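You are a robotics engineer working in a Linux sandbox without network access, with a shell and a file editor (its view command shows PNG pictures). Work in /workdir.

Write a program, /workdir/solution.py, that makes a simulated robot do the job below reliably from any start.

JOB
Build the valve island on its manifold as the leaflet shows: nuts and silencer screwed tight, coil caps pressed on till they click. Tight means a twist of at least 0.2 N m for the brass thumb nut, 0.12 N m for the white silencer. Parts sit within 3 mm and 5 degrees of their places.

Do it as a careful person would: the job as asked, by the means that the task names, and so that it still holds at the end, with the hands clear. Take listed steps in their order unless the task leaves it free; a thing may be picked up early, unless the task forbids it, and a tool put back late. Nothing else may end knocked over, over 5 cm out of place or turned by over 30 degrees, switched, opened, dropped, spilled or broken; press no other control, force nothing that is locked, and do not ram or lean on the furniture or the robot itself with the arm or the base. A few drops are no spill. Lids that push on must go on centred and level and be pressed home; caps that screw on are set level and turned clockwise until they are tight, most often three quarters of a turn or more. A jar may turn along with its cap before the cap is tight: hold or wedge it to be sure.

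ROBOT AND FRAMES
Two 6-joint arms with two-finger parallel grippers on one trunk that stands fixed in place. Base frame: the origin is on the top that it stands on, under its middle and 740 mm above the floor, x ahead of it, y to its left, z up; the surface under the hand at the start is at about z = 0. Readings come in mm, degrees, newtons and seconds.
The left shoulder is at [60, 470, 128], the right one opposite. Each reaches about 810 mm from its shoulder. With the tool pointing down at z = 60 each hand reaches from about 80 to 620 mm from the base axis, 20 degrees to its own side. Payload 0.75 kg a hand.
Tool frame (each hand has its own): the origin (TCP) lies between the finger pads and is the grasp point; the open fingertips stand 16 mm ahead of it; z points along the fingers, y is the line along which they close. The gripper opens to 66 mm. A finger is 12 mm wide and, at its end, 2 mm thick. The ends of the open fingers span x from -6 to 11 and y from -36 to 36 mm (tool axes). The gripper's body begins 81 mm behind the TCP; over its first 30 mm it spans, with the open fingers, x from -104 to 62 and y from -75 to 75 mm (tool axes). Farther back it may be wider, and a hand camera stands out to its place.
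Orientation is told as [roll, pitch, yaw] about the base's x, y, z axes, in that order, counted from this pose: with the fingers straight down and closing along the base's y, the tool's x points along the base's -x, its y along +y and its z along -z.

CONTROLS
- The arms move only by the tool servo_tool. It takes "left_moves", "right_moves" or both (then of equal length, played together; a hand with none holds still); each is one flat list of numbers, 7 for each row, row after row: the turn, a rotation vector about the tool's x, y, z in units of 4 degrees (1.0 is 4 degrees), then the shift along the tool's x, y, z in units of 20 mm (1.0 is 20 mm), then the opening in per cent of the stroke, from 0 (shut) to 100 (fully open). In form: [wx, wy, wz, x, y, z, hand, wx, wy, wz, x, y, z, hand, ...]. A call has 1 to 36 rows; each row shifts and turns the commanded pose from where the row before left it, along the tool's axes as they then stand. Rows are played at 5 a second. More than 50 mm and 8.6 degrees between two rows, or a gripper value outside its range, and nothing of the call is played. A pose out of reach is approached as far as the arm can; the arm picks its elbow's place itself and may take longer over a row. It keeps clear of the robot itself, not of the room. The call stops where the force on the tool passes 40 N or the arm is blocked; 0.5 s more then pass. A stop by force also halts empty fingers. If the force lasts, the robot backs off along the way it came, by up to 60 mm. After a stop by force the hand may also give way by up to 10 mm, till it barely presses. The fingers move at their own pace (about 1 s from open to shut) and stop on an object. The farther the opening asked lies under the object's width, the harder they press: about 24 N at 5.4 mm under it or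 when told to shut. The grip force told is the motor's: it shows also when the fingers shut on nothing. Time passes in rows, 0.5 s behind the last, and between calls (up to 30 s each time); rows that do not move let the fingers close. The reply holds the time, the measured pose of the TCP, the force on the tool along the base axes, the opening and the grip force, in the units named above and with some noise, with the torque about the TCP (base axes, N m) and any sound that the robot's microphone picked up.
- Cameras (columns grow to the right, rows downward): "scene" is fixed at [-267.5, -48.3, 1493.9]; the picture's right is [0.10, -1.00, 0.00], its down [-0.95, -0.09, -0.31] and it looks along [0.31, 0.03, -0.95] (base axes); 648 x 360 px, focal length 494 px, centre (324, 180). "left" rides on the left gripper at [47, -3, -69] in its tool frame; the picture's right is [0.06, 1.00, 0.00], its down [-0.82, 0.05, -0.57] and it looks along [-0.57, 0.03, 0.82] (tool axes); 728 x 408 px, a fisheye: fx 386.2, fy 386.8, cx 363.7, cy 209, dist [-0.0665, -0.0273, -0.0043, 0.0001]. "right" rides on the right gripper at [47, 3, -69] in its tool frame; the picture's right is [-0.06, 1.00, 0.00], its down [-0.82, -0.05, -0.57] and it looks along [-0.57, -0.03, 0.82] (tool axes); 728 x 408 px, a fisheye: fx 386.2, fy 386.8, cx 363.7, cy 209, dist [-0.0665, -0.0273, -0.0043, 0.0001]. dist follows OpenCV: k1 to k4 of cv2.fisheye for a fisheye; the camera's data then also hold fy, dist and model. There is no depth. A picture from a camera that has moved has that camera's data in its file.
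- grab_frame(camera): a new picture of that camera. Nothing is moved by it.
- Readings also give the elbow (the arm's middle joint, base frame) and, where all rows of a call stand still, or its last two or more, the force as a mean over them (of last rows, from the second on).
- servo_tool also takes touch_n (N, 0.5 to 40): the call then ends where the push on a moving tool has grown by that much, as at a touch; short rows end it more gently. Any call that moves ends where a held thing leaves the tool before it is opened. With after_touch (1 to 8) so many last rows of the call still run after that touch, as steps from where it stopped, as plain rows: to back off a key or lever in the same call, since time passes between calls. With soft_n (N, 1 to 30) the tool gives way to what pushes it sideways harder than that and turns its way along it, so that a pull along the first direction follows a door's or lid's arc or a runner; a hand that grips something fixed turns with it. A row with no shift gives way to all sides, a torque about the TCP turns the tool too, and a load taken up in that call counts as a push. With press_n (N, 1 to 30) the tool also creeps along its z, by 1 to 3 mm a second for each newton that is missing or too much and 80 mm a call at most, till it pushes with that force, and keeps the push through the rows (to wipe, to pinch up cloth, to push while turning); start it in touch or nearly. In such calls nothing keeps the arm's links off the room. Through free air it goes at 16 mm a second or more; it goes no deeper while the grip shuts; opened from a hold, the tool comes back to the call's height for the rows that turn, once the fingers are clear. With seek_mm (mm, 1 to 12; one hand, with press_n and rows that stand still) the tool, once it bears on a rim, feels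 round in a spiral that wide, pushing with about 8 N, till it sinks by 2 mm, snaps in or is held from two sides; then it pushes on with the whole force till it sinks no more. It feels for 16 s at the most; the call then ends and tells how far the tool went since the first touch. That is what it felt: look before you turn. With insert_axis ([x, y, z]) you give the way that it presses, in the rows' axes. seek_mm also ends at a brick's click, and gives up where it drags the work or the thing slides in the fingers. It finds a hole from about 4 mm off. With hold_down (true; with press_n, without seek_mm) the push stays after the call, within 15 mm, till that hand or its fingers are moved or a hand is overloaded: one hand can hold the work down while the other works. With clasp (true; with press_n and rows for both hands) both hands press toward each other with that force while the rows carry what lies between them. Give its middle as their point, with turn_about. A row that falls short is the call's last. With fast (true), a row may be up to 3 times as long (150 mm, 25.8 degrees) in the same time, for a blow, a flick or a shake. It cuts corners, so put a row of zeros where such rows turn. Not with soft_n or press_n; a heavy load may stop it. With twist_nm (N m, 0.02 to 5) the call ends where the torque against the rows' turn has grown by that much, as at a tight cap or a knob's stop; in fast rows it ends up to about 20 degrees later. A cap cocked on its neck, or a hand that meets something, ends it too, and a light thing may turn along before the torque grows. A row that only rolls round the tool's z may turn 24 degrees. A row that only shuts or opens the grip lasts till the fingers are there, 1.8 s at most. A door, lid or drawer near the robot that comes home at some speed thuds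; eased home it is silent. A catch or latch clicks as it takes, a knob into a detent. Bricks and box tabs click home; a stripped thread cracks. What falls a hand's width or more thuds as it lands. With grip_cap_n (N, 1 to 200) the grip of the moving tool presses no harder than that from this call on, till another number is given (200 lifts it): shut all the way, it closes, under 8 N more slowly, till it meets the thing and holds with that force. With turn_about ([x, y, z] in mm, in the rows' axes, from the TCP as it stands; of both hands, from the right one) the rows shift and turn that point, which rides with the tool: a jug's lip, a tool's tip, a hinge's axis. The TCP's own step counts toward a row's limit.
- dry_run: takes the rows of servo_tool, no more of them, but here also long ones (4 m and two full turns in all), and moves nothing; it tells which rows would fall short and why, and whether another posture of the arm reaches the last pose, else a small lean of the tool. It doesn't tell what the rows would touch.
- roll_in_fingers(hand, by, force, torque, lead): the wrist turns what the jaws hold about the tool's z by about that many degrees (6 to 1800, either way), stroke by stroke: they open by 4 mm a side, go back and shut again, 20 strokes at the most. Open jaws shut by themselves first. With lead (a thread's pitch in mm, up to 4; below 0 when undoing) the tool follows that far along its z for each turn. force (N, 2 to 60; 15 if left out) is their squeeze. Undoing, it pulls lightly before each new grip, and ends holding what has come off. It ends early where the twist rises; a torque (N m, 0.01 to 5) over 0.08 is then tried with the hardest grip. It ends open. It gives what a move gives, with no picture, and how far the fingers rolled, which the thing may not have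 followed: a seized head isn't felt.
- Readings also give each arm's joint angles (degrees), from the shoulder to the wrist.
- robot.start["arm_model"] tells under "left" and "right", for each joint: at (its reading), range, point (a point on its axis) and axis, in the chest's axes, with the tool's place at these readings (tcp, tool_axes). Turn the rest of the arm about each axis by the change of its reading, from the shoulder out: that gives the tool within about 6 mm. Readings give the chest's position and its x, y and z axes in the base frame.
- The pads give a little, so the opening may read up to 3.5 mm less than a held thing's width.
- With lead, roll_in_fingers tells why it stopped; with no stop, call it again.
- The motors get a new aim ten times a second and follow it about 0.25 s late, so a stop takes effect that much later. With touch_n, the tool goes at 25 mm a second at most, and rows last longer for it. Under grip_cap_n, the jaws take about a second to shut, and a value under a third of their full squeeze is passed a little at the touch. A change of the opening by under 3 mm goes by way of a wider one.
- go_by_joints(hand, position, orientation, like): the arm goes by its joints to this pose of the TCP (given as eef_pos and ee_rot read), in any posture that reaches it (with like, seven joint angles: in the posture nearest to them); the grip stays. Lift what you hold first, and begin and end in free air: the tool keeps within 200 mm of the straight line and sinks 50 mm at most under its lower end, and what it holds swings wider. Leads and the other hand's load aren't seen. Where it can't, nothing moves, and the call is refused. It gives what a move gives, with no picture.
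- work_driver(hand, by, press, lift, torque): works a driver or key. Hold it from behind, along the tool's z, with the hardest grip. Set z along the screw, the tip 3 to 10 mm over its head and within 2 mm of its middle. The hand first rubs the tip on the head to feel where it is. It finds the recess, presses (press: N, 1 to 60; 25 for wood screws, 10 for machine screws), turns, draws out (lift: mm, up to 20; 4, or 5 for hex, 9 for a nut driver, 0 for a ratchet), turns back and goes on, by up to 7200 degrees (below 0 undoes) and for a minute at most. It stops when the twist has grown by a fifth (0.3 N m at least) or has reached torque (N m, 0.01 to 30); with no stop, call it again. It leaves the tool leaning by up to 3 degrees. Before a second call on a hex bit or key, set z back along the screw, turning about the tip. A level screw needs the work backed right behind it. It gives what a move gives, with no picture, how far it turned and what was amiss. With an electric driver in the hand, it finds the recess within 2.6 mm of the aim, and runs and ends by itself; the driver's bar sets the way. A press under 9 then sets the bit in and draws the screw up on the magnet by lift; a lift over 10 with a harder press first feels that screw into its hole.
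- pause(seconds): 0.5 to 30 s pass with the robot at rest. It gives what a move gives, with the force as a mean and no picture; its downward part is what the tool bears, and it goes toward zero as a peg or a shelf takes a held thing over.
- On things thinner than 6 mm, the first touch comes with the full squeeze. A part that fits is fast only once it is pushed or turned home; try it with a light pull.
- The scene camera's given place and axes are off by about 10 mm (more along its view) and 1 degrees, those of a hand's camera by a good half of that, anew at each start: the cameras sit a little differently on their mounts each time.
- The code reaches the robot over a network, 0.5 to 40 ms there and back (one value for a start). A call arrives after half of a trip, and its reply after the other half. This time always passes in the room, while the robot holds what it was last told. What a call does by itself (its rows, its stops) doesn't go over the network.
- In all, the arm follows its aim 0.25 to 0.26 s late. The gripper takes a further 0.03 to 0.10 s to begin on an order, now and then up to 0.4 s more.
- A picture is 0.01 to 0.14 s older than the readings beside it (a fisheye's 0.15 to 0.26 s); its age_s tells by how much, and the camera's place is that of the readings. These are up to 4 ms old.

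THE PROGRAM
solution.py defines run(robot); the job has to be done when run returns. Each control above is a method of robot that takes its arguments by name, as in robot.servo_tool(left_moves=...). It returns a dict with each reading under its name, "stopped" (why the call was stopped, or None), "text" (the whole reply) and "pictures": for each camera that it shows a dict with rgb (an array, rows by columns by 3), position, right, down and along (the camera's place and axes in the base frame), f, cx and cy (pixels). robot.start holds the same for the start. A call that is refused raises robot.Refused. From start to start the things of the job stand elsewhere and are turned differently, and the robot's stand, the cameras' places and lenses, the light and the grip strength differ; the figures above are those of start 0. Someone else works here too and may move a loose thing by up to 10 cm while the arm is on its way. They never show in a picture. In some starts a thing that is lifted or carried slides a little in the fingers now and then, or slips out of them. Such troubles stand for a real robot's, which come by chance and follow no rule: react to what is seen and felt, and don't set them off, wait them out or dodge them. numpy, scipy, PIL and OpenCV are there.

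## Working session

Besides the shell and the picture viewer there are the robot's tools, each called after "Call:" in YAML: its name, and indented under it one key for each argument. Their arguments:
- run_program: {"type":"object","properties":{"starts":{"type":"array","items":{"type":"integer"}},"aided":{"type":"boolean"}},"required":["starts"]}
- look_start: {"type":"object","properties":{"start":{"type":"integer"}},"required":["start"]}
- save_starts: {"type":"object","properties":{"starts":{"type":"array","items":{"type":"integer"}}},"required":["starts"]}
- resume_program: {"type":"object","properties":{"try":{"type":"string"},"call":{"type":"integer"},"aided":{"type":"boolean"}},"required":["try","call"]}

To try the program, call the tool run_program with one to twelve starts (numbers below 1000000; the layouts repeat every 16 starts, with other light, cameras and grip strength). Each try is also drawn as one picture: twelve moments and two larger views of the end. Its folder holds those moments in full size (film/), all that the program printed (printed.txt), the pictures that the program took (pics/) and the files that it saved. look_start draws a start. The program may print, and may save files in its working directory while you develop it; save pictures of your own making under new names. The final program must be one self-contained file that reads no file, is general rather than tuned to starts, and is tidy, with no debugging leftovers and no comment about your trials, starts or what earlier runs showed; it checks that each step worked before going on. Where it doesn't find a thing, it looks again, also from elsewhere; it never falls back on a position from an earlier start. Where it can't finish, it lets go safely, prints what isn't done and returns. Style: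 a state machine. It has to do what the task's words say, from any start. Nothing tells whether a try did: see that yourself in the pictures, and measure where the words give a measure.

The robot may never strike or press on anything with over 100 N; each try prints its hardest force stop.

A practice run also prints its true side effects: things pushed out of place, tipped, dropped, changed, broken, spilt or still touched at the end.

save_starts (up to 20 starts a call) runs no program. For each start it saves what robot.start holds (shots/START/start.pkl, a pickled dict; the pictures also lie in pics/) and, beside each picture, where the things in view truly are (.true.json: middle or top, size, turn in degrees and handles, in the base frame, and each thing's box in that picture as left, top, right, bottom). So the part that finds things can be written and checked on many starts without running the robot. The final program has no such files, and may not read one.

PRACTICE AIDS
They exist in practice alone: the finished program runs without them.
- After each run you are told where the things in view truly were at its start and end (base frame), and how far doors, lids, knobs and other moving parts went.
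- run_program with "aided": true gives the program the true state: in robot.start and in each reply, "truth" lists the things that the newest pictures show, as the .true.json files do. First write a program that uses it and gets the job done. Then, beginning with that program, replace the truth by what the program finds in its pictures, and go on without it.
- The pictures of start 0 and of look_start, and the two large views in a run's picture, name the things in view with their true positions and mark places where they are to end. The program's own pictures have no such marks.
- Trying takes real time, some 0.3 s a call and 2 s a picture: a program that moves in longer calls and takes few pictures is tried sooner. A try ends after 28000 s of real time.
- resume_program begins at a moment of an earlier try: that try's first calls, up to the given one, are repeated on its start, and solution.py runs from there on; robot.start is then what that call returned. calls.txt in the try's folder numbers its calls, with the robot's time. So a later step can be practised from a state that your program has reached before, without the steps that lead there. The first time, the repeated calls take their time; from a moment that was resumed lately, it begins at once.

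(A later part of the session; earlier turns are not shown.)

```bash
cd /workdir && cat src/d_arm.py src/e_plan.py
```

```text
from c_vision import *


# ----------------------------------------------------------------------------------------------------- arms

class Trouble(Exception):
    """A step that did not work."""


class Seated(Trouble):
    """The twist has risen while a part was turned."""


class FellShort(Trouble):
    """The robot has kept the arm from a pose."""


class Arm:
    """One arm, moved by world poses. Its joints come to rest short of their aims, which is allowed for here."""

    STROKE = 66.0
    FRICTION = np.array([0.1, 0.8, 0.35, 0.12, 0.15, 0.15]) * DEG
    SAG = np.array([0, 1.05, 0.55, 0, -0.1, 0]) * DEG

    def __init__(self, robot, side):
        self.robot, self.side, self.sounds = robot, side, ""
        mount = inverse(tool_reading(robot.start, side)) @ camera_reading(robot.start["pictures"][side])
        self.calibration = Calibration(side, mount)
        self.read(robot.start)
        self.opening, self.sag = self.STROKE, self.SAG
        self.aim, self.goal, self.ways, self.aim_known = self.q, self.q, np.zeros(6), False

    def read(self, reply):
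        self.reply, self.width = reply, reply[self.side + "_width"]
        self.q = joints_for(self.side, tool_reading(reply, self.side))
        self.sounds += str(reply.get("heard") or "")
        return reply

    @property
    def pose(self):
        return self.calibration.tool(self.q)

    @property
    def meant(self):
        """Where the tool was last sent."""
        return self.calibration.tool(self.goal)

    @property
    def twist(self):
        """The torque that the tool feels against a clockwise turn."""
        return -tool_reading(self.reply, self.side)[:3, 2] @ self.reply[self.side + "_ft_torque"]

    @property
    def push(self):
        """The force with which the tool presses down."""
        return self.reply[self.side + "_force"][2]

    @property
    def bears(self):
        """Whether the tool presses down harder than the joints' friction explains."""
        return self.push > 10

    @property
    def shoulder(self):
        return apply(self.calibration.base, SHOULDERS[self.side])

    def reaches(self, pose):
        q = self.calibration.joints(pose)
        return bool(((q > JOINT_RANGE[0]) & (q < JOINT_RANGE[1])).all())

    def radius(self, places):
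        return np.linalg.norm((places - self.shoulder)[..., :2], axis=-1)

    def wrist(self, pose):
        """The way from the shoulder to the wrist with the tool at this pose."""
        return apply(pose, (0, 0, -HAND)) - self.shoulder

    def headroom(self, pose):
        """How far the tool can be lifted from this pose before the arm is stretched."""
        wrist = self.wrist(pose)
        return np.sqrt(max(601 ** 2 - wrist[:2] @ wrist[:2], 0)) - wrist[2]

    def admits(self, pose, margin):
        """Asks the robot whether the tool may come down on this pose, moved by the margin toward the nearest of its posts."""
        ways = [(post - pose[:3, 3]) * (1, 1, 0) for post in (self.shoulder, self.calibration.base[:3, 3])]
        way = min(ways, key=np.linalg.norm)
        pose = shift(*margin * way / np.linalg.norm(way)) @ pose
        aims = [self.calibration.joints(shift(z=height) @ pose) - self.sag for height in (120, 80, 50, 25, 0)]
        moves = [self.step(*pair) for pair in itertools.pairwise([*np.linspace(self.aim, aims[0], 9), *aims[1:]])]
        text = self.robot.dry_run(**self.rows(moves, self.opening))["text"]
        return f" {len(moves)} (" not in text or "other arm" in text

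    def look(self):
        self.data = self.robot.grab_frame(camera=self.side)["pictures"][self.side]
        return self.calibration.picture(self.data, self.width)

    def step(self, before, after):
        return to_vector(inverse(forward(self.side, before)) @ forward(self.side, after))

    def rows(self, moves, opening):
        rows = [[*np.round(move / spread(4, 20), 8), 100 * opening / self.STROKE] for move in moves]
        return {self.side + "_moves": np.ravel(rows).tolist()}

    def servo(self, moves, **options):
        return self.read(self.robot.servo_tool(**self.rows(moves, self.opening), **options))

    def play(self, aims, **options):
        """Sends these joint aims as rows of the tool."""
        moves = []
        for aim in aims:
            sizes = np.linalg.norm(self.step(self.aim, aim).reshape(2, 3), axis=1) / (8 * DEG, 45)
            rolls_only = np.array_equal(aim[:5], self.aim[:5])
            count = 1 + int(abs(aim[5] - self.aim[5]) / (23 * DEG) if rolls_only else sizes.max())
            moves += [self.step(*pair) for pair in itertools.pairwise(np.linspace(self.aim, aim, count + 1))]
            self.aim = aim
        for first in range(0, len(moves), 36):
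            reply = self.servo(moves[first:first + 36], **options)
            if reply["stopped"]:
                self.name_aim()
                raise Seated() if "torque grew" in reply["stopped"] else Trouble(reply["stopped"])
            if "out of reach" in reply["text"]:
                self.name_aim()
                raise FellShort(f"the {self.side} arm fell short")

    def name_aim(self):
        """Sets the aim anew to where the tool rests; a stop or a search leaves it unknown."""
        self.aim, self.goal, self.ways = self.q - self.sag, self.q, np.zeros(6)
        pose = forward(self.side, self.aim) @ DOWN
        try:
            self.read(self.robot.go_by_joints(
                hand=self.side, position=pose[:3, 3].tolist(), like=self.reply[self.side + "_joint angles"],
                orientation=Rotation.from_matrix(pose[:3, :3]).as_euler("xyz", degrees=True).tolist()))
            self.aim_known = True
        except self.robot.Refused:
            self.aim, self.aim_known = self.q, False

    def follow(self, poses, learn=0.0):
        """Goes through these poses, a row each. A move that ends in free air can learn how the joints sag."""
        self.follow_joints([self.calibration.joints(pose) for pose in poses], learn)

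    def follow_joints(self, path, learn):
        start, aims = self.goal, [self.aim]
        for q in path:
            moving = np.abs(q - self.goal) > 0.04 * DEG
            self.ways = np.where(moving, np.sign(q - self.goal), self.ways)
            self.goal = np.where(moving, q, self.goal)
            aims.append(np.where(moving, q - self.sag + self.ways * self.FRICTION, aims[-1]))
        self.play(aims[1:] + aims[-1:])
        if learn and np.abs(self.q - self.goal).max() > 4 * DEG:
            self.name_aim()
            raise Trouble(f"the {self.side} arm is not where it was sent")
        lesson = learn * (self.aim_known and not self.bears) * (self.q - self.goal) * (self.goal != start)
        self.sag = np.clip(self.sag + lesson, self.SAG - 1.5 * DEG, self.SAG + 1.5 * DEG)

    def glide(self, goal, step=5.0):
        """Goes straight to a pose nearby, by step a row."""
        self.follow(straight_way(self.meant, goal, step))

    def lift(self, height, step=6.0):
        self.glide(shift(z=np.clip(self.headroom(self.meant), 0, height)) @ self.meant, step)

    def land(self, goal, tolerance, tries=4):
        """Comes down on the goal till it is that near sideways; every joint arrives the same way each time."""
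        swing, drop = np.array([0.45, 0, 0, -1.0, 0, 1.0]) * DEG, np.clip(self.headroom(goal), 6, 13)
        for _ in range(tries):
            path = [self.calibration.joints(shift(z=share * drop) @ goal) - aside * swing
                    for share, aside in ((1, 1), (1, 1), (0.77, 0.6), (0.54, 0.25), (0.35, 0), (0.15, 0), (0, 0))]
            rows = 1 + int(np.linalg.norm(self.meant[:3, 3] - goal[:3, 3] - drop * UP) / 12)
            self.follow_joints([*np.linspace(self.goal, path[0], rows + 1)[1:-1], *path], learn=0.6)
            if apart(self.pose, goal) < tolerance or self.bears:
                return

    def sink(self, goal):
        """Goes down to the goal, and on by what is still missing, unless the tool comes to bear on something."""
        aim = goal
        for _ in range(4):
            if self.push > 7 or self.pose[2, 3] - goal[2, 3] < 1.0:
                return
            self.glide(aim, 4)
            aim = shift(z=-min(self.pose[2, 3] - goal[2, 3], 4)) @ aim

    def relaxed(self):
        """Returns the aim that takes the load off what the tool touches, and makes it the goal."""
        self.goal, self.ways = self.q, np.zeros(6)
        return self.q - self.sag

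    def grip(self, opening, rows=3, aim=None, **options):
        self.opening = float(np.clip(opening, 0, self.STROKE))
        self.play([self.aim if aim is None else aim] * rows, **options)

    def roll_to(self, angle, step=22 * DEG, **options):
        """Turns the last joint alone, by step a row, and rests there."""
        angles = np.linspace(self.aim[5], angle, 2 + int(abs(angle - self.aim[5]) / step))
        self.goal = np.r_[self.goal[:5], angle]
        self.play([np.r_[self.aim[:5], each] for each in (*angles[1:], angle, angle)], **options)

    def seek(self):
        """Presses down lightly and feels round for a hole; tells whether the tool sank."""
        down, height = -tool_reading(self.reply, self.side)[2, :3], self.pose[2, 3]
        self.servo(np.zeros((4, 6)), press_n=12, seek_mm=4, insert_axis=down.tolist())
        self.name_aim()
        return self.pose[2, 3] < height - 2
from d_arm import *


# ------------------------------------------------------------------------------------------------- planning

SUPPLE_REACH = 586.0  # With the wrist farther from the shoulder, the arm is too stiff and sticky to fit a part.


@dataclass(eq=False)
class Part:
    kind: Kind
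    pose: np.ndarray
    mounted: bool = False
    fast: bool = False  # Whether it has clicked home or is tight.
    confirmed: bool = False  # Whether it has just been seen from several sides.
    dropped: bool = False  # Whether it may have fallen over.
    tried: list = field(default_factory=list)  # The tool's poses with which it was not taken.


def best_views(pictures, kind, pose, things):
    """Up to three of the pictures, which show a part at this pose largest."""
    shown = [len(picture.edge_rows(kind.shape, pose, things, 3)) / np.linalg.norm(picture.eye - pose[:3, 3]) for picture in pictures]
    return [pictures[i] for i in np.argsort(shown)[::-1][:3] if shown[i] > 0.4 * max(shown)]


def find_parts(pictures, kind, count, things, least, shunned=(), near=None):
    """Up to so many parts of this kind with at least that support, besides the known things and the shunned poses."""
    tried, found = list(shunned), []
    seeds = spot_bar(pictures, things) if kind is BAR else [
        seed for height in {0, kind.raised} for seed in spot(pictures, kind, height, things, near)]
    for _, seed in sorted(seeds, key=lambda seed: -seed[0]):
        if len(found) >= count + 8 or sum(each.support > 0.65 for each in found) >= count:
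            break
        if (any(apart(seed, pose) < max(12, 0.15 * kind.length) for pose in tried)
                or kind is not BAR and clearance(apply(seed, [3 * UP]), things) < 6):
            continue
        tried.append(seed)
        views = best_views(pictures, kind, seed, things)
        if views:
            found.append(identify(views, kind, seed, things))
    parts = []
    for each in sorted(found, key=lambda each: -each.support):
        if each.support > least and all(apart(each.pose, part.pose) > 0.8 * kind.width for part in parts):
            parts.append(Part(kind, each.pose))
    return parts[:count]


def find_fallen(pictures, kind, things, last=None):
    """A list with the part that may have been dropped, however it lies; it is looked for near its last pose, if any."""
    seeds, found = [] if last is None else [last], []
    for _, seed in sorted(spot_fallen(pictures, kind, things, last), key=lambda seed: -seed[0]):
        if all(np.linalg.norm((seed - other)[:3, 3]) > 15 for other in seeds):
            seeds.append(seed)
    for seed, slanted in [(seed, False) for seed in seeds[:14]] + [(seed, True) for seed in seeds[:5] if kind is not BAR]:
        others = around(seed, things, 60 + kind.length / 2)
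        views = best_views(pictures, kind, seed, others)
        if views and not any(each.support > 0.72 and each.evidence > 100 for each in found):
            found += [] if slanted else [identify(views, kind, seed, others)]
            found += [] if kind is BAR else [examine_fallen(views, kind, seed, others, slanted)]
    found = [each for each in found if each.support > 0.56 and each.evidence > 35]
    return [Part(kind, max(found, key=lambda each: each.evidence).pose, dropped=True)] if found else []


class BareTable:
    """The places of the table that some picture has shown bare."""

    def __init__(self):
        xs, ys = (np.arange(low, high, 3) for low, high in TABLE.T)
        self.points = grid(xs, ys, [0]).reshape(len(xs), len(ys), 3)
        self.bare = np.zeros((len(xs), len(ys)), bool)

    def add(self, picture):
        colours, seen = picture.colours(self.points)
        rough = cv2.morphologyEx(colours.mean(2), cv2.MORPH_GRADIENT, np.ones((3, 3)))
        near = np.linalg.norm(self.points - picture.eye, axis=2) < 520
        even = seen & near & (rough < 0.07) & (np.ptp(colours, axis=2) < 0.07) & (np.abs(colours.mean(2) - 0.95) < 0.3)
        self.bare |= cv2.erode(even.astype(np.uint8), np.ones((5, 5))) > 0

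    def at(self, points):
        cells = np.clip(np.round((points[:, :2] - TABLE[0]) / 3).astype(int), 0, np.array(self.bare.shape) - 1)
        return self.bare[tuple(cells.T)]


def around(pose, things, radius=170.0):
    """The things that a hand at this pose might touch."""
    return [(shape, own) for shape, own in things if apart(pose, own) < radius + np.linalg.norm(shape.bounds)]


def alike(kind, pose):
    """The poses in which the part would stand just as in this one."""
    count = kind.ends or 12
    return [pose @ turn(2, 2 * np.pi * k / count) for k in range(count)]


def lean_and_yaw(tool):
    """Splits the tool's turn into a yaw of the upright tool and the rotation vector that then leans it."""
    lean = turn_onto(-UP, tool[:3, 2])
    return lean, heading(from_vector([*-lean, 0, 0, 0]) @ tool @ DOWN)


def crossing(arm, goal, via, step):
    """The tool's poses on a level way to over the goal, straight but for a bend over via, with the wrist kept in range."""
    (lean, yaw), (last_lean, last_yaw) = lean_and_yaw(arm.meant), lean_and_yaw(goal)
    change = arm.calibration.joints(goal) - arm.goal
    swing = last_yaw - yaw + 2 * np.pi * np.round((change[0] - change[5] - last_yaw + yaw) / (2 * np.pi))
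    corners = np.array([arm.meant[:2, 3], *([] if via is None else [via]), goal[:2, 3]])
    along = np.r_[0, np.cumsum(np.linalg.norm(np.diff(corners, axis=0), axis=1) + 1e-6)]
    count = 2 + int(max(along[-1] / step, abs(swing) / (7 * DEG), np.linalg.norm(last_lean - lean) / (4 * DEG)))
    return [from_vector([*lean + share * (last_lean - lean), *(np.interp(share * along[-1], along, c) for c in corners.T),
                         min(arm.meant[2, 3], goal[2, 3])]) @ turn(2, yaw + share * swing) @ DOWN
            for share in np.linspace(0, 1, count)]


def clear_lift(arm, pose, points, things, floor, margin):
    """How far the pose must be lifted for these points of the tool to clear the things, and the room then left."""
    points, things, most = apply(pose, points), around(pose, things), min(arm.headroom(pose), 330 - pose[2, 3])
    lift = max(0, floor - points[:, 2].min())
    while True:
        lift = min(lift, most)
        room = min(clearance(points + lift * UP, things, margin), points[:, 2].min() + lift - 5)
        if room >= margin or lift == most:
            return lift, room
        lift += max(6, margin - room)


def route(arm, goal, points, things, floor, step, margin=15.0):
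    """The poses of a way to the goal that keeps these points of the tool over the floor and clear of the things."""
    best, least = None, np.inf
    for via in (None, *itertools.product((-220, -120, 0), (-340, -200, 0, 200, 340))):
        poses, lifts = crossing(arm, goal, via, step), []
        cost = step * len(poses) + 60 * (via is not None)
        for pose in poses:
            if cost < least:
                lift, room = clear_lift(arm, pose, points, things, floor, margin)
                cost += step * lift / 100 + 8 * (margin - room) if room > 2 else np.inf
                lifts.append(lift)
        if cost < least:
            for end, pose in ((0, arm.meant), (-1, goal)):
                lifts[end] = max(lifts[end], pose[2, 3] - poses[end][2, 3])
            slopes = 16 * np.abs(np.subtract.outer(range(len(poses)), range(len(poses))))
            poses = [shift(z=min(lift, arm.headroom(pose))) @ pose for lift, pose in zip((lifts - slopes).max(1), poses)]
            if all(map(arm.reaches, poses[1:-1])):
                best, least = poses, cost
    if best is None:
        raise Trouble(f"the {arm.side} arm has no free way")
    return best


def standing(pose):
    """The pose without a tilt that is too small to matter."""
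    return level(pose) if upright(pose) else pose


def clears_table(tool, width):
    """Whether the fingertips at most touch the table, and the rest of the hand stays well over it."""
    points = apply(tool, hand_points(width))
    return points[:, 2].min() > -3 and points[np.linalg.norm(points - tool[:3, 3], axis=1) > 60, 2].min() > 10


@dataclass(eq=False)
class Grasp:
    """A way to take a part; grip and reach are the tool's poses in the part's frame."""
    arm: Arm
    part: Part
    grip: np.ndarray  # Once the fingers have straightened the part.
    reach: np.ndarray  # As they come down.
    span: int  # The part's size between them.
    depth: float  # How far they go down beside it.
    score: float
    fitting: bool = False  # Whether the part can be fitted when held so.

    @property
    def width(self):
        square = min(1.0, self.grip[:3, 1] @ self.reach[:3, 1])
        return round(self.span / square + 16 * np.sqrt(1 - square ** 2))

    @property
    def drags(self):
        """Whether the part is taken too far from its middle to be lifted."""
        return self.part.kind is BAR and abs(self.grip[0, 3]) > 25

    @property
    def tool(self):
        """The tool's pose for taking the part, lifted where an open finger would do more than touch the table."""
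        tool, table = standing(self.part.pose) @ self.reach, np.clip(self.part.pose[2, 3], -1.5, 0) - 1
        return shift(z=max(0, table - apply(tool, hand_points(self.width + 10))[:, 2].min())) @ tool

    def room(self, things):
        """The room round the open hand as it takes the part, and the opening that leaves the most."""
        tool, openings = shift(z=3) @ self.tool, [min(self.width + gap, Arm.STROKE) for gap in (16, 10, 6)]
        return max((min((each - self.width) / 2, clearance(apply(tool, hand_points(each)), things)), each) for each in openings)

    def landing(self):
        """How to lay the part on the table: upright (0) if the hand can, else half-way there (1), else as it lies (2)."""
        kind = self.part.kind
        for rank, posture in enumerate(kind.postures[:2]):
            for pose in alike(kind, posture) + ([] if kind.falls else alike(kind, kind.lying(DOWN))):
                if abs((pose @ self.grip)[2, 1]) < 0.1 and clears_table(pose @ self.grip, self.span + 8):
                    return rank, pose
        return 2, kind.lying(self.tool @ inverse(self.grip))


def upright_grasps(arm, part, pitches, awkward):
    """Square grasps by the middle; the awkward ones are skewed or off the middle, for parts that are hard to get at."""
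    kind, places, skews, hold = part.kind, part.kind.places, (0,), part.kind.hold
    yaws = range(0, 360, 30 if not kind.ends else 90 if awkward and kind is COIL else 180)
    if awkward and kind is BAR:
        places = (-115, -100, -70, -40, 40, 70, 100, 115)
    elif awkward:
        places, hold = (0, -0.28 * kind.length, 0.28 * kind.length), max(hold, kind.top - 10)
        skews = (0, -20, 20, -38, 38) if kind.ends else (0,)
    for yaw, pitch, place, skew in itertools.product(yaws, sorted({*pitches, *kind.leans}), places, skews):
        along = shift(x=place) @ turn(2, yaw * DEG) if kind.length > 50 else turn(2, yaw * DEG) @ shift(x=place)
        span, height = (PLUG_SPAN, PIN_TOP) if kind is COIL and yaw % 180 else (kind.width, hold)
        grip = shift(z=height + 4 * abs(np.sin(pitch * DEG))) @ along @ turn(1, pitch * DEG) @ DOWN @ shift(*-TIPS)
        cost = abs(pitch) / (8 if pitch in kind.leans else 4) + min(abs(place), 20) / 8 + abs(skew) / 8
        yield Grasp(arm, part, grip, about(apply(grip, TIPS), turn(2, skew * DEG)) @ grip, span, kind.top - height,
                    -cost, pitch in kind.leans and not awkward)


def fallen_grasps(arm, part):
    """Grasps on the handles of a part that lies anyhow, with the fingers closing level."""
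    kind = part.kind
    for (x, z, axis, span), pose in itertools.product(kind.handles, alike(kind, part.pose)):
        middle, across = apply(pose, (x, 0, z)), pose[:3, axis]
        if abs(across[2]) > (0.65 if kind.ends or axis == 2 else 0.27):
            continue
        for sign, pitch in itertools.product((1, -1), steps(60, 7.5)):
            yaw = np.arctan2(-sign * across[0], sign * across[1])
            tool = tool_pose(middle, yaw, pitch * DEG) @ shift(*4 * UP - TIPS)
            straight = about(middle, from_vector([*turn_onto(sign * across, tool[:3, 1]), 0, 0, 0])) @ part.pose
            grip = inverse(straight) @ tool
            if kind.shape.distance(apply(grip, hand_points(span + 4))).min() > 0.5:
                cost = abs(pitch) / 20 + np.hypot(x, z - kind.top / 2) / 20 + 4 * abs(across[2])
                yield Grasp(arm, part, grip, inverse(part.pose) @ tool, span, 20, -cost, kind is SILENCER and grip[2, 2] < -0.55)


def grasps(arms, part, things, pitches=(0, -15, 15, -30, 30, -45, 45, -60, 60), awkward=False):
    """The ways to take the part where it is, best first."""
    found, things, stands = [], around(part.pose, things, 170 + part.kind.length / 2), upright(part.pose)
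    for arm in arms:
        for grasp in upright_grasps(arm, part, pitches, awkward) if stands else () if awkward else fallen_grasps(arm, part):
            tool = grasp.tool
            if arm.headroom(tool) > 50 and arm.reaches(tool) and arm.reaches(shift(z=50) @ tool) and clears_table(tool, grasp.span):
                room = grasp.room(things)[0]
                strain = (max(0, abs(arm.calibration.joints(tool)[5]) / DEG - 135) / 10
                          + max(0, np.linalg.norm(arm.wrist(tool)) - 565) / 6)
                failed = sum(max(0, tool[:3, 0] @ other[:3, 0]) ** 4 for other in part.tried)
                grasp.score += min(room, 6) - strain - 3 * failed
                found += [grasp] if room > 1 else []
    return sorted(found, key=lambda grasp: -grasp.score)


def room_to_put(arm, span, tool, things, above):
    """How much room the opened hand has at this pose; below zero if it cannot come down there from above."""
    if not (arm.reaches(tool) and arm.reaches(shift(z=above) @ tool)):
        return -1.0
    return clearance(apply(shift(z=4) @ tool, hand_points(span + 8)), things, 8)


def turning_pose(arm, kind, seat):
    """The upright pose on a round part's axis with the last joint at zero."""
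    pose = tool_pose(seat[:3, 3] + (kind.hold + 16) * UP)
    return pose @ turn(2, -arm.calibration.joints(pose)[5])


def best_seat(arm, kind, grip, seat, things):
    """Of the ways round that the part may sit, the one that suits this grip best: (room, pose)."""
    if kind.twist and not arm.reaches(shift(z=40) @ turning_pose(arm, kind, seat)):
        return -1.0, seat
    things = around(seat, things)
    options = [(room_to_put(arm, kind.width, pose @ grip, things, kind.entry + 17), pose) for pose in alike(kind, seat)
               if np.linalg.norm(arm.wrist(shift(z=kind.entry) @ pose @ grip)) < SUPPLE_REACH]
    return max(options, key=lambda option: option[0] + np.cos(heading(option[1] @ grip @ DOWN)), default=(-1.0, seat))


def fits_directly(grasp, seat, things):
    return grasp.fitting and best_seat(grasp.arm, grasp.part.kind, grasp.grip, seat, things)[0] > 1


def detour(grasp, seat, things):
    """How far from its seat this grasp leaves the part: 0 if it fits it, 1 if it moves it, more if it turns it over."""
    if fits_directly(grasp, seat, things):
        return 0
    return 1 if upright(grasp.part.pose) else 2 + grasp.landing()[0]


def drag_spots(grasp, things):
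    """The poses to which the bar can be drawn along itself or swung about its far end, nearest first."""
    start, sign = standing(grasp.part.pose), np.sign(grasp.grip[0, 3])
    least = min(clearance(apply(start, BAR.points), things), 3) - 1
    for pull, swing in sorted(itertools.product(range(0, 140, 20), steps(24, 3)), key=lambda move: move[0] + 5 * abs(move[1])):
        pose = start @ shift(x=sign * pull) @ about((-sign * BAR.length / 2, 0, 0), turn(2, swing * DEG))
        if all(clearance(apply(each, BAR.points), things) > least
               and room_to_put(grasp.arm, BAR.width, each @ grasp.grip, things, 50) > 1 for each in straight_way(start, pose, 10)):
            yield pose


def table_spots(grasp, taker, seat, things, bare):
    """The poses on the bare table where the part can be laid within the reach of the taker, handiest first."""
    arm, kind, posture = grasp.arm, grasp.part.kind, grasp.landing()[1]
    places = grid(np.arange(-330, 120, 8), steps(500, 8), [0])
    places = places[bare.at(places) & (arm.radius(places) > 260) & (taker.radius(places) > 260)]
    far = np.maximum(arm.radius(places), taker.radius(places))
    ways = np.linalg.norm(places - seat[:3, 3], axis=1) + np.linalg.norm(places - grasp.part.pose[:3, 3], axis=1)
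    cramped = np.maximum(150 - np.linalg.norm(places - arm.calibration.base[:3, 3], axis=1), 0)
    places = places[far < 600][np.argsort((np.maximum(far, 500) + 0.1 * ways + cramped)[far < 600])]
    outline, margin = grid(steps(kind.length / 2 + 3, 3), steps(kind.width / 2 + 9, 3), [0]), 40 if grasp.part.dropped else 15
    for place, yaw in itertools.product(places, np.arange(0, 360, 30) * DEG):
        pose = shift(*place) @ turn(2, yaw)
        if (bare.at(apply(pose, outline)).all() and clearance(apply(pose @ posture, kind.points), things, 50) > margin
                and room_to_put(arm, grasp.span, pose @ posture @ grasp.grip, things, 60) > 5):
            yield pose @ posture
```

```bash
cd /workdir && sed -n 1,290p src/f_job.py
```

```text
from e_plan import *


# -------------------------------------------------------------------------------------------------- the job

# Poses of the right tool in the base frame (x, y, z, yaw and pitch in degrees); the left one's are mirrored.
PARK = (270, -410, 270, 0, 10)
FINGER_VIEW = (250, -250, 220, 0, 25)
FIRST_VIEWS = [(300, -120, 240, 15, 10), (250, -70, 250, 0, 10), (240, -110, 290, 30, 10),
               (220, -140, 330, 10, 10), (330, -130, 230, 40, 0), (300, -220, 280, 80, 15)]
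SURVEY_VIEWS = [(220, -140, 340, -90, 30), (300, -420, 300, -90, 30), (340, -380, 300, -30, 15),
                (300, -300, 300, 60, 15), (300, -300, 300, 120, 15), (240, -110, 290, 30, 10)]
AMPLE = 14.0


class Job:
    """The state machine: each state is a method that returns the next one."""

    PATIENCE = 60  # How many states one step of the leaflet may take.

    def __init__(self, robot):
        self.robot = robot
        self.arms = [Arm(robot, side) for side in SHOULDERS]
        self.steps, self.parts, self.fixed, self.bare = leaflet_steps(), [], {}, BareTable()
        self.shunned, self.lost = {kind: [] for kind in KINDS}, set()
        self.arm, self.part, self.grasp, self.grip, self.spot, self.seat = None, None, None, None, None, None
        self.effort, self.rounds, self.calibrated = 0, 0, False

    def run(self, state):
        while state and self.effort < self.PATIENCE:
            self.effort += 1
            try:
                state = state()
            except (Trouble, self.robot.Refused) as trouble:
                print(f"Trouble: {trouble}")
                state = self.recover
        self.finish()

    # -- moving and looking

    def things(self, *but):
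        return [*self.fixed.items(), *((part.kind.shape, part.pose) for part in self.parts if part not in but)]

    def holds(self):
        return (self.grip is not None and self.arm.opening == 0
                and max(self.grasp.span - 4, 1) < self.arm.width < self.grasp.width + 4)

    def view_pose(self, arm, view):
        x, y, z, yaw, pitch = view
        sign = -1 if arm.side == "left" else 1
        return arm.calibration.base @ tool_pose((x, sign * y, z), sign * yaw * DEG, pitch * DEG)

    def use(self, arm):
        """Makes this the working arm, with the other one out of its way."""
        if self.arm not in (None, arm):
            self.travel(self.view_pose(self.arm, PARK))
        self.arm = arm

    def travel(self, goal, opening=Arm.STROKE, floor=80):
        """Goes to the goal: low and slowly with a part, else over the floor and with the fingers set on the way."""
        arm = self.arm
        if not arm.aim_known:
            arm.name_aim()
        if self.grip is None:
            poses = route(arm, goal, hand_points(opening)[::2], self.things(), floor, step=30)
            arm.follow(straight_way(arm.meant, poses[0], 15))
            arm.opening, rise = opening, []
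        else:
            points = np.r_[hand_points(self.grasp.span)[::2], apply(inverse(self.grip), self.part.kind.points)]
            poses = route(arm, goal, points, self.things(self.part), floor=24, step=18)
            rise = straight_way(arm.meant, poses[0], 12)
        arm.follow(rise + poses[1:] + straight_way(poses[-1], goal, 15), learn=0.5)

    def hand_room(self, pose):
        """The room round the open hand at this pose, up to what is ample; below zero if the pose is out of reach."""
        return clearance(apply(pose, hand_points(Arm.STROKE)), self.things(), AMPLE) if self.arm.reaches(pose) else -1

    def gaze(self, point, yaw, pitch, distance, low=0.2):
        """The tool's pose that has this point so far under the picture's middle; 0.2 is between the open fingers."""
        pose = tool_pose((0, 0, 0), yaw, pitch)
        return shift(*point - apply(pose @ self.arm.calibration.mount, (0, low * distance, distance))) @ pose

    def look_at(self, point, distance, yaws, pitches=(0, -15, 15, -30), low=0.2):
        """A list with a picture of the point, taken along the first of these yaws that the arm can manage."""
        for yaw, pitch, farther in itertools.product(yaws, pitches, (0, 50, -30)):
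            pose = self.gaze(point, yaw, pitch * DEG, distance + farther, low)
            if self.hand_room(pose) == AMPLE and self.arm.headroom(pose) > 10:
                with suppress(Trouble):
                    self.travel(pose)
                    return [self.arm.look()]
        return []

    def look_across(self, pose):
        """Pictures of the whole bar from both its sides."""
        return [picture for side in (-90, 90) for picture in self.look_at(
            pose[:3, 3], 200, heading(pose) + (side + np.array([0, 25, -25, 50, -50])) * DEG, low=-0.25)]

    # -- getting to know the arms and the table

    def calibrate(self):
        for arm in self.arms:
            self.use(arm)
            self.travel(self.view_pose(arm, PARK))
        for arm in self.arms:
            self.use(arm)
            self.fixed = {ROBOT: arm.calibration.base}
            self.find_fingers()
            self.find_world()
            self.travel(self.view_pose(arm, PARK))
            self.arm = None
        self.fixed[ROBOT], self.calibrated = self.arms[0].calibration.base, True
        return self.survey

    def find_fingers(self):
        arm = self.arm
        for view in (FINGER_VIEW, *SURVEY_VIEWS):
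            self.travel(self.view_pose(arm, view))
            shots = []
            for opening in (23, Arm.STROKE):
                arm.grip(opening)
                arm.look()
                shots.append((arm.data, arm.width))
            if arm.calibration.see_fingers(shots):
                return
        raise Trouble(f"the {arm.side} camera does not show the fingers")

    def find_world(self):
        arm, calibration = self.arm, self.arm.calibration
        for view in FIRST_VIEWS:
            self.travel(self.view_pose(arm, view))
            picture = arm.look()
            found = find_manifold(picture)
            if found.support > 0.68:
                break
        else:
            raise Trouble("the manifold was not found")
        calibration.see_manifold(arm.data, picture, found)
        self.fixed = {ROBOT: calibration.base, MANIFOLD: np.eye(4), LEAFLET: shift(x=120) @ LEAFLET_LEAN}
        sign = 1 if arm.side == "left" else -1
        for yaw, pitch, distance in ((70, 0, 225), (0, 5, 195), (-60, 10, 215), (20, -15, 200), (120, 15, 215)):
            views = (self.gaze(np.array([0, sign * y, DECK]), -sign * yaw * DEG, pitch * DEG, distance) for y in range(40, 140, 10))
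            goal = next((pose for pose in views if arm.reaches(shift(z=15) @ pose) and self.hand_room(pose) == AMPLE), None)
            if goal is not None:
                self.travel(goal)
                self.see_manifold(arm.look(), 20)
        if len(calibration.sightings) < 4:
            raise Trouble(f"the {arm.side} arm could not be calibrated")

    def see_manifold(self, picture, slack):
        views, offsets = [(picture, MANIFOLD)], steps(slack, 2)
        start = scan(views, [turn(2, yaw * DEG) for yaw in steps(4, 2)], grid(offsets, offsets, [0]), 2, every=3)[0][1]
        found = fit(views, start, spread(3, 15), reaches=(12, 10, 8, 6, 4, 3, 2, 2))
        if found.support > 0.65:
            self.arm.calibration.see_manifold(self.arm.data, picture, found)

    def look_around(self):
        """Pictures of the whole table, each time from other places."""
        pictures, aside = [], np.array([25, -20, -15, 20, 0]) * (0, 1, -1)[self.rounds % 3]
        self.rounds += 1
        for arm in sorted(self.arms, key=lambda arm: arm is not self.arm):
            self.use(arm)
            shots = []
            for view in SURVEY_VIEWS:
                if arm.reaches(self.view_pose(arm, view + aside)):
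                    self.travel(self.view_pose(arm, view + aside))
                    shots.append(arm.look())
            table = grid(np.arange(-400, 130, 20), steps(560, 20), [0])
            arm.calibration.grey = np.median(np.concatenate(
                [colours[seen] * shot.grey for shot in shots for colours, seen in [shot.colours(table)]]), axis=0)
            for shot in shots:
                shot.grey = arm.calibration.grey
                self.bare.add(shot)
            pictures += shots
        return pictures

    def missing(self, kind):
        return kind.count - sum(part.kind is kind for part in self.parts)

    def survey(self):
        """Looks over the table for the parts that are not known, and once more for those that did not show."""
        pictures = []
        for least in (0.55, 0.42):
            pictures += self.look_around()
            self.fixed[LEAFLET] = find_leaflet(pictures)
            for kind in filter(self.missing, KINDS):
                if kind in self.lost:
                    self.parts += find_fallen(pictures, kind, self.things())
                self.parts += find_parts(pictures, kind, self.missing(kind), self.things(), least, self.shunned[kind])
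            if not any(map(self.missing, KINDS)):
                break
        self.fixed[BAR_REST] = find_bar_rest(pictures)
        for kind in filter(self.missing, KINDS):
            self.shunned[kind].clear()
        return self.choose

    # -- one part after another

    def choose(self):
        """Picks the part for the next step and a way to take it; it goes by way of the table if it must."""
        if not self.steps:
            return None
        kind, seat = self.steps[0]
        candidates = [part for part in self.parts if part.kind is kind and not part.mounted]
        if not candidates:
            self.lost.add(kind)
            self.effort += 10
            return self.survey
        for grasp in itertools.islice(self.options(candidates, seat), 10):
            direct = grasp.part.kind is kind and fits_directly(grasp, seat, self.things(grasp.part))
            spot = None if direct else self.relay_spot(grasp)
            if direct or spot is not None:
                self.part, self.grasp, self.spot, self.seat = grasp.part, grasp, spot, None
                return self.approach
        self.part = candidates[self.effort % len(candidates)]
        self.effort += 6
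        raise Trouble(f"no {kind.name} can be taken")

    def options(self, candidates, seat):
        """The grasps to try: plain ones, then awkward ones, then those for a loose part that is in the fingers' way."""
        def worth(grasp):
            part = grasp.part
            return (grasp.score - 20 * detour(grasp, seat, self.things(part)) + 100 * part.dropped
                    + 3 * (part is self.part) - apart(part.pose, seat) / 200)

        for awkward, margin in ((False, 7), (True, 7), (True, 3)):
            found = [grasp for part in candidates for grasp in grasps(self.arms, part, self.things(part), awkward=awkward)]
            yield from (grasp for grasp in sorted(found, key=worth, reverse=True) if grasp.arm.admits(grasp.tool, margin))
        for part, other in itertools.product(candidates, self.parts):
            if not other.mounted and other.kind is not part.kind and apart(part.pose, other.pose) < 200:
                if grasps(self.arms, part, self.things(part, other)):
                    yield from grasps(self.arms, other, self.things(other))[:4]

    def relay_spot(self, grasp):
        """A pose in which the arm can lay the part down, and from which there is a shorter way to its seat."""
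        kind, things = grasp.part.kind, self.things(grasp.part)
        seat = next(seat for each, seat in self.steps if each is kind)
        now = max(1, detour(grasp, seat, things))
        taker = min(self.arms, key=lambda arm: arm.radius(seat[:3, 3])) if now == 1 else grasp.arm
        spots = drag_spots(grasp, things) if grasp.drags else table_spots(grasp, taker, seat, things, self.bare)
        if kind is BAR and not grasp.drags:
            rests = alike(BAR, shift(z=REST_HEIGHT) @ self.fixed[BAR_REST] @ grasp.landing()[1])
            spots = itertools.chain((pose for pose in rests if room_to_put(grasp.arm, BAR.width, pose @ grasp.grip, things, 60) > 3
                                     and clearance(apply(shift(z=3) @ pose, BAR.points), things) > 2), spots)
        for pose in itertools.islice(spots, 60):
            takers = self.arms if kind is BAR else [taker]
            if any(each.score > 2.5 - now and detour(each, seat, things) < now for each in grasps(takers, Part(kind, pose), things, ())):
                return pose
        return None

    def approach(self):
        """Looks at the part and its neighbours from just above."""
        part, grasp, kind = self.part, self.grasp, self.part.kind
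        self.use(grasp.arm)
        tool, pictures = grasp.tool, self.look_across(part.pose) if kind is BAR else []
        part.tried.append(tool)
        views = (shift(z=15) @ tool @ shift(x=back, z=-lift) for lift in range(30, 150, 10) for back in (20, 10, 0))
        goal = max(views, key=self.hand_room)
        if self.hand_room(goal) < 3:
            raise Trouble(f"there is no view of the {kind.name}")
        self.travel(goal)
        pictures.append(self.arm.look())
        found = identify(pictures, kind, part.pose, self.things(part))
        if found.support > 0.5:
            part.pose = found.pose
        elif not part.confirmed:
            return self.search
        part.confirmed = False
        for other in self.parts:
            if other is not part and not other.mounted and other.kind is not BAR and apart(other.pose, part.pose) < 70:
                found = examine(pictures, other.kind, other.pose, self.things(other))
                other.pose = found.pose if found.support > 0.65 and found.points > 60 else other.pose
        self.bare.add(pictures[-1])
        new = grasp.tool
        if (apart(new, tool) < 15 and new[:3, 0] @ tool[:3, 0] > np.cos(15 * DEG) and self.arm.reaches(new)
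                and grasp.room(self.things(part))[0] > 0.8):
            return self.pick
        part.tried.pop()
        return self.choose

    def pick(self):
        arm, part, kind = self.arm, self.part, self.part.kind
        tool = self.grasp.tool
        over = shift(z=self.grasp.depth + 5) @ tool
        self.travel(shift(z=13) @ over, self.grasp.room(self.things(part))[1], floor=0)
        arm.land(over, 1.2, tries=3)
        with suppress(FellShort):
            arm.sink(tool)
        if arm.pose[2, 3] - tool[2, 3] > 7:
            raise Trouble(f"the fingers cannot get down beside the {kind.name}")
        arm.grip(0, rows=4, aim=arm.relaxed(), grip_cap_n=200)
```

```bash
cd /workdir && sed -n 290,560p src/f_job.py; cat t45.py
```

```text
        arm.grip(0, rows=4, aim=arm.relaxed(), grip_cap_n=200)
        # The fingers centre and straighten the part; only its place along and up them is left as it was.
        off = to_vector(inverse(arm.pose) @ part.pose @ self.grasp.grip) * (0, 1, 0, 1, 0, 1)
        self.grip = self.grasp.grip @ inverse(from_vector(off))
        if not self.holds():
            raise Trouble(f"the fingers missed the {kind.name}")
        part.tried.clear()
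        if self.grasp.drags:
            return self.drag
        arm.lift(25)
        return self.mount if self.spot is None else self.put_down

    def see_held(self, picture):
        """Finds how the part sits in the fingers, where it may have slid or tipped."""
        if not self.holds():
            raise Trouble(f"the {self.part.kind.name} has left the fingers")
        kind, tool = self.part.kind, picture.pose @ inverse(self.arm.calibration.mount)
        views, pose, pads = [(picture, kind.shape)], tool @ inverse(self.grip), tool @ shift(4, 0, 12)
        tipped = [pads @ turn(1, angle * DEG) @ inverse(pads) @ pose for angle in steps(10, 2 if kind is BAR else 5)]
        starts = scan(views, tipped, grid(steps(7, 0.7), [0], steps(7, 0.7)) @ tool[:3, :3].T, 2.5, every=3)
        fits = [fit(views, start, spread(0.6, 1.5), reaches=(6, 4, 3, 2, 2)) for start in (pose, starts[0][1], starts[1][1])]
        found = max(fits, key=lambda each: each.support + 0.06 * (each is fits[0]))
        self.grip = inverse(found.pose) @ tool
        return found

    def see_island(self, picture, others):
        island = Group([(MANIFOLD, np.eye(4))] + [(part.kind.shape, part.pose) for part in self.parts if part.mounted])
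        return fit([(picture, island)], np.eye(4), spread(0.1, (0.6, 0.6, 0.3)), others, reaches=(5, 4, 3, 2, 2))

    def let_go(self):
        arm = self.arm
        self.part.pose, self.grip = standing(arm.pose @ inverse(self.grip)), None
        arm.play([arm.relaxed()])
        arm.grip(arm.width + 9)

    def back_off(self):
        self.arm.lift(self.grasp.depth + 12)

    def drag(self):
        """Lifts the bar's end a little and draws it to where the middle is free."""
        for pose, height in ((standing(self.part.pose), 6), (self.spot, 6), (self.spot, 0)):
            self.arm.glide(shift(z=height) @ pose @ self.grip, 4)
        self.let_go()
        self.back_off()
        return self.search

    def put_down(self):
        arm = self.arm
        self.travel(shift(z=25) @ self.spot @ self.grip)
        self.see_held(arm.look())
        arm.glide(shift(z=-1.5) @ self.spot @ self.grip, 4)
        self.let_go()
        self.part.pose[2, 3] = self.spot[2, 3]
        self.back_off()
        return self.search if self.part.dropped else self.choose

    def aim_at_seat(self):
        """Looks at the held part and the island; returns the tool's pose that puts the part on its seat."""
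        picture = self.arm.look()
        held = self.see_held(picture)
        return self.see_island(picture, [(self.part.kind.shape, held.pose)]).pose @ self.seat @ self.grip

    def lower(self, goal):
        """Lowers the held part to the goal in stages, till it bears on something."""
        arm = self.arm
        for height in [*np.arange(arm.meant[2, 3] - goal[2, 3] - 7, 0, -8), -2]:
            arm.glide(shift(z=height) @ goal, 3.6)
            if arm.pose[2, 3] - goal[2, 3] - height > 3.5:
                return

    def mount(self):
        """Lowers the held part onto its seat, and feels for the way in where it meets a rim."""
        arm, part, kind = self.arm, self.part, self.part.kind
        self.seat = best_seat(arm, kind, self.grip, self.steps[0][1], self.things(part))[1]
        self.travel(shift(z=kind.entry + 15) @ self.seat @ self.grip)
        arm.sounds = ""

        def stuck():
            return arm.pose[2, 3] - goal[2, 3] > kind.short + 2.5

        for _ in range(3):
            goal = self.aim_at_seat()
            arm.land(shift(z=kind.entry + 2.5) @ goal, 0.7)
            self.lower(goal)
            if stuck():
                goal = self.aim_at_seat()
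            if stuck() and apart(arm.pose, goal) < 3 and arm.seek() and stuck():
                self.lower(shift(*(arm.pose - goal)[:2, 3]) @ goal)
            if not stuck():
                break
            arm.lift(goal[2, 3] + kind.entry + 12 - arm.meant[2, 3])
        else:
            raise Trouble(f"the {kind.name} does not go on")
        part.fast = kind is CAP and self.push_home(12)
        self.let_go()
        if kind.twist:
            return self.screw
        self.back_off()
        return self.check

    def push_home(self, force):
        """Pushes down step by step, up to that force; tells whether the cap has clicked."""
        arm = self.arm
        for _ in range(6):
            if "snap" not in arm.sounds and arm.push < force:
                arm.glide(shift(z=-4) @ arm.meant, 2)
        return "snap" in arm.sounds

    def take_for_turning(self, angle):
        """Takes the round part on its seat anew, upright and with the last joint at this angle."""
        arm, kind = self.arm, self.part.kind
        pose = turning_pose(arm, kind, shift(z=2) @ self.seat) @ turn(2, angle) @ shift(x=-1.5)
        arm.grip(kind.width + 12)
        if np.linalg.norm((arm.meant - pose)[:3, 3]) > 4 or tilt(arm.meant @ DOWN) > 2 * DEG:
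            arm.glide(shift(z=4) @ pose @ turn(2, arm.goal[5] - angle), 3)
        arm.roll_to(angle)
        if apart(arm.pose, pose) > 1.5 or abs(arm.pose[2, 3] - pose[2, 3]) > 2.2:
            arm.land(pose, 1.3, tries=2)
        arm.grip(0, grip_cap_n=kind.squeeze)
        if abs(arm.width - kind.width) > 4:
            raise Trouble(f"the fingers missed the {kind.name}")

    def screw(self):
        """Turns the part down stroke by stroke, till the twist rises."""
        self.effort += 2
        try:
            for _ in range(14):
                self.take_for_turning(-145 * DEG)
                self.arm.roll_to(125 * DEG, step=12 * DEG, twist_nm=0.1)
                if self.arm.twist > 0.14:
                    break
        except Seated:
            pass
        return self.tighten

    def tighten(self):
        """Turns on by small steps, till the wrist feels well over the twist that makes the part tight."""
        arm, kind, twist = self.arm, self.part.kind, 0.0
        ample = 1.25 * kind.twist + 0.07
        for _ in range(3):
            self.take_for_turning(np.clip(arm.goal[5], -145 * DEG, 90 * DEG))
            start, last = arm.pose, arm.goal[5] + 50 * DEG
            while twist < ample and arm.goal[5] < last and apart(arm.pose, start) < 4.5:
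                arm.roll_to(arm.goal[5] + 3.5 * DEG)
                twist = max(twist, arm.twist)
            if not 0.14 < twist < ample:
                break
        arm.grip(kind.width + 12)
        if twist < kind.twist + 0.05:
            return self.screw
        self.part.fast = True
        self.back_off()
        return self.check

    def press(self):
        """Pushes on a cap's top with the shut fingers."""
        arm = self.arm
        top = shift(*self.seat[:3, 3] + CAP.top * UP - arm.meant[:3, 3]) @ arm.meant @ shift(*-TIPS)
        arm.glide(shift(z=14) @ top)
        arm.grip(0, grip_cap_n=200)
        arm.land(shift(z=8) @ top, 1.0)
        arm.glide(shift(z=-3) @ top, 2)
        self.part.fast = self.push_home(18) or arm.push > 15
        arm.lift(22)
        arm.grip(CAP.width + 8)
        return self.check

    def see_seated(self, pictures):
        """The part's pose on the island if the pictures show it over its seat, else None."""
        kind, seat, others = self.part.kind, self.seat, self.things(self.part)
        for picture in pictures:
            island, views = self.see_island(picture, [(kind.shape, seat)]).pose, [(picture, kind.shape)]
            start = scan(views, [island @ seat], grid(steps(3, 0.75), steps(3, 0.75), steps(8, 0.75)), 2, others)[0][1]
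            fits = [fit(views, pose, spread(1, 1), others) for pose in (island @ seat, start)]
            found = max(fits, key=lambda each: each.support + 0.05 * (each is fits[0]))
            off = to_vector(inverse(island @ seat) @ found.pose)
            if (found.support > 0.45 and np.hypot(*off[3:5]) < 2.4 and np.linalg.norm(off[:3]) < 4 * DEG
                    and (abs(off[5]) < 2.4 or (kind.twist or kind is CAP) and not self.part.fast)):
                return inverse(island) @ found.pose
        return None

    def check(self):
        """Looks whether the part sits on its seat, in doubt also from other sides."""
        part, kind, seat = self.part, self.part.kind, self.seat
        pose, yaw = self.see_seated([self.arm.look()]), heading(self.arm.meant @ DOWN)
        for swings in ((0, 30, -30), (70, -70, 45, -45)):
            if pose is None:
                pose = self.see_seated(self.look_at(apply(seat, kind.top * UP), 170, yaw + np.array(swings) * DEG))
        if pose is None and not part.fast:
            print(f"The {kind.name} does not sit on its seat.")
            part.dropped = True
            return self.search
        if not part.fast and (kind.twist or kind is CAP):
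            part.pose = pose
            self.travel(shift(z=30) @ turning_pose(self.arm, kind, seat), kind.width + 12, floor=0)
            return self.screw if kind.twist else self.press
        part.pose, part.mounted = seat if pose is None else shift(*pose[:2, 3], seat[2, 3]) @ turn(2, heading(pose)), True
        self.steps.pop(0)
        self.part, self.seat, self.effort = None, None, 0
        return self.choose

    # -- when something has gone wrong

    def search(self):
        """Looks from four sides round the place where the part was last, and again from nearer if it has fallen far."""
        part, kind, self.seat = self.part, self.part.kind, None
        place, scale = apply(part.pose, kind.middle * UP), 0.75 if part.confirmed else 1
        self.use(min(self.arms, key=lambda arm: arm.radius(place)))
        line = np.arctan2(*(place - self.arm.shoulder)[1::-1])
        pictures = self.look_across(part.pose) if kind is BAR else []
        for swing, pitch, distance in ((-85, 0, 220), (85, 0, 220), (40, 25, 290), (-30, 25, 290)):
            yaws, pitches = line + swing * DEG * np.array([1, 0.6, 0.3]), pitch + np.array([0, -15, 15, -30])
            pictures += self.look_at(place, scale * distance, yaws, pitches, low=-0.1)
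        self.parts.remove(part)
        if part.dropped:
            again = find_fallen(pictures, kind, self.things(), part.pose)
        elif (found := identify(pictures, kind, part.pose, self.things())).support > 0.55:
            again = [Part(kind, found.pose)]
        else:
            again = find_parts(pictures, kind, 1, self.things(), 0.55, near=part.pose)
        if not again or len(part.tried) > 4:
            self.shunned[kind].append(part.pose)
            self.lost |= {kind} if part.dropped else set()
            self.part, self.effort = None, self.effort + 5
            return self.survey
        part.pose, part.confirmed = again[0].pose, True
        self.parts.append(part)
        return self.search if part.dropped and np.linalg.norm(apply(part.pose, kind.middle * UP) - place) > 30 else self.choose

    def recover(self):
        """Frees the hand after a trouble, and takes up the work from what can be seen."""
        arm, part = self.arm, self.part
        if self.holds():
            arm.lift(part.kind.entry + 15 if self.seat is not None else 10)
            spot = self.relay_spot(self.grasp)
            self.spot, self.seat = part.pose if spot is None else spot, None
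            return self.put_down
        if self.grip is not None:
            last, self.grip = arm.pose @ inverse(self.grip), None
            part.pose = level(last) if self.seat is not None and apart(last, self.seat) < 5 else shift(z=-last[2, 3]) @ level(last)
        arm.grip(max(arm.width + 8, arm.opening))
        with suppress(FellShort):
            arm.lift(np.clip(200 - arm.pose[2, 3], 0, 40))
        if not self.calibrated:
            self.effort += 15
            return self.calibrate
        if part is None:
            return self.survey
        part.dropped = True
        return self.check if self.seat is not None and apart(part.pose, self.seat) < 5 else self.search

    def finish(self):
        """Lets go of what is still held, parks the arms and tells what is left."""
        try:
            if self.holds():
                self.recover()()
            self.travel(self.view_pose(self.arm, PARK))
        except (Trouble, self.robot.Refused) as trouble:
            print(f"Trouble: {trouble}")
        print("Not done: " + ", ".join(kind.name for kind, _ in self.steps) if self.steps else "The valve island is built.")


def run(robot):
    job = Job(robot)
    job.run(job.calibrate)
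import sys
from drops import *
from fall import crop
FOUND={}
for i in map(int,sys.argv[1:]):
    d=load(i); t=truth_of(d); k=d.kind; t0=time.time(); last=d.pose
    F=[]; ef=m.examine_fallen; idf=m.identify
    def rec(f,tag):
        def g(*a): r=f(*a); F.append((r,tag+('s' if a[-1] is True else ''),a[0])); return r
        return g
    m.examine_fallen=rec(ef,'f'); m.identify=rec(idf,'u')
    R=m.find_fallen(d.P,k,d.things,last); m.examine_fallen=ef; m.identify=idf
    G=sorted(enumerate(F),key=lambda x:-x[1][0].evidence)
    print(i,k.name,t[1].round() if t else '',t[2]['tilt'] if t else '','OK' if R else 'NONE','|',*[f'#{j}{tag} s{f.support:.2f} e{f.evidence:.0f} {apply(f.pose,k.middle*UP).round()} t{tilt(f.pose)/DEG:.0f} |' for j,(f,tag,V) in G[:2]],f'{time.time()-t0:.0f}s',flush=True)
    if G:
        f,tag,V=G[0][1]; im=crop(V[0],k,f.pose,d.things); cv2.putText(im,f'{i} {f.support:.2f}',(3,14),0,.5,(255,255,0),1,cv2.LINE_AA); save(f'f{i}',im)
    if R: np.save(f'/workdir/v/found{i}.npy',R[0].pose)
```

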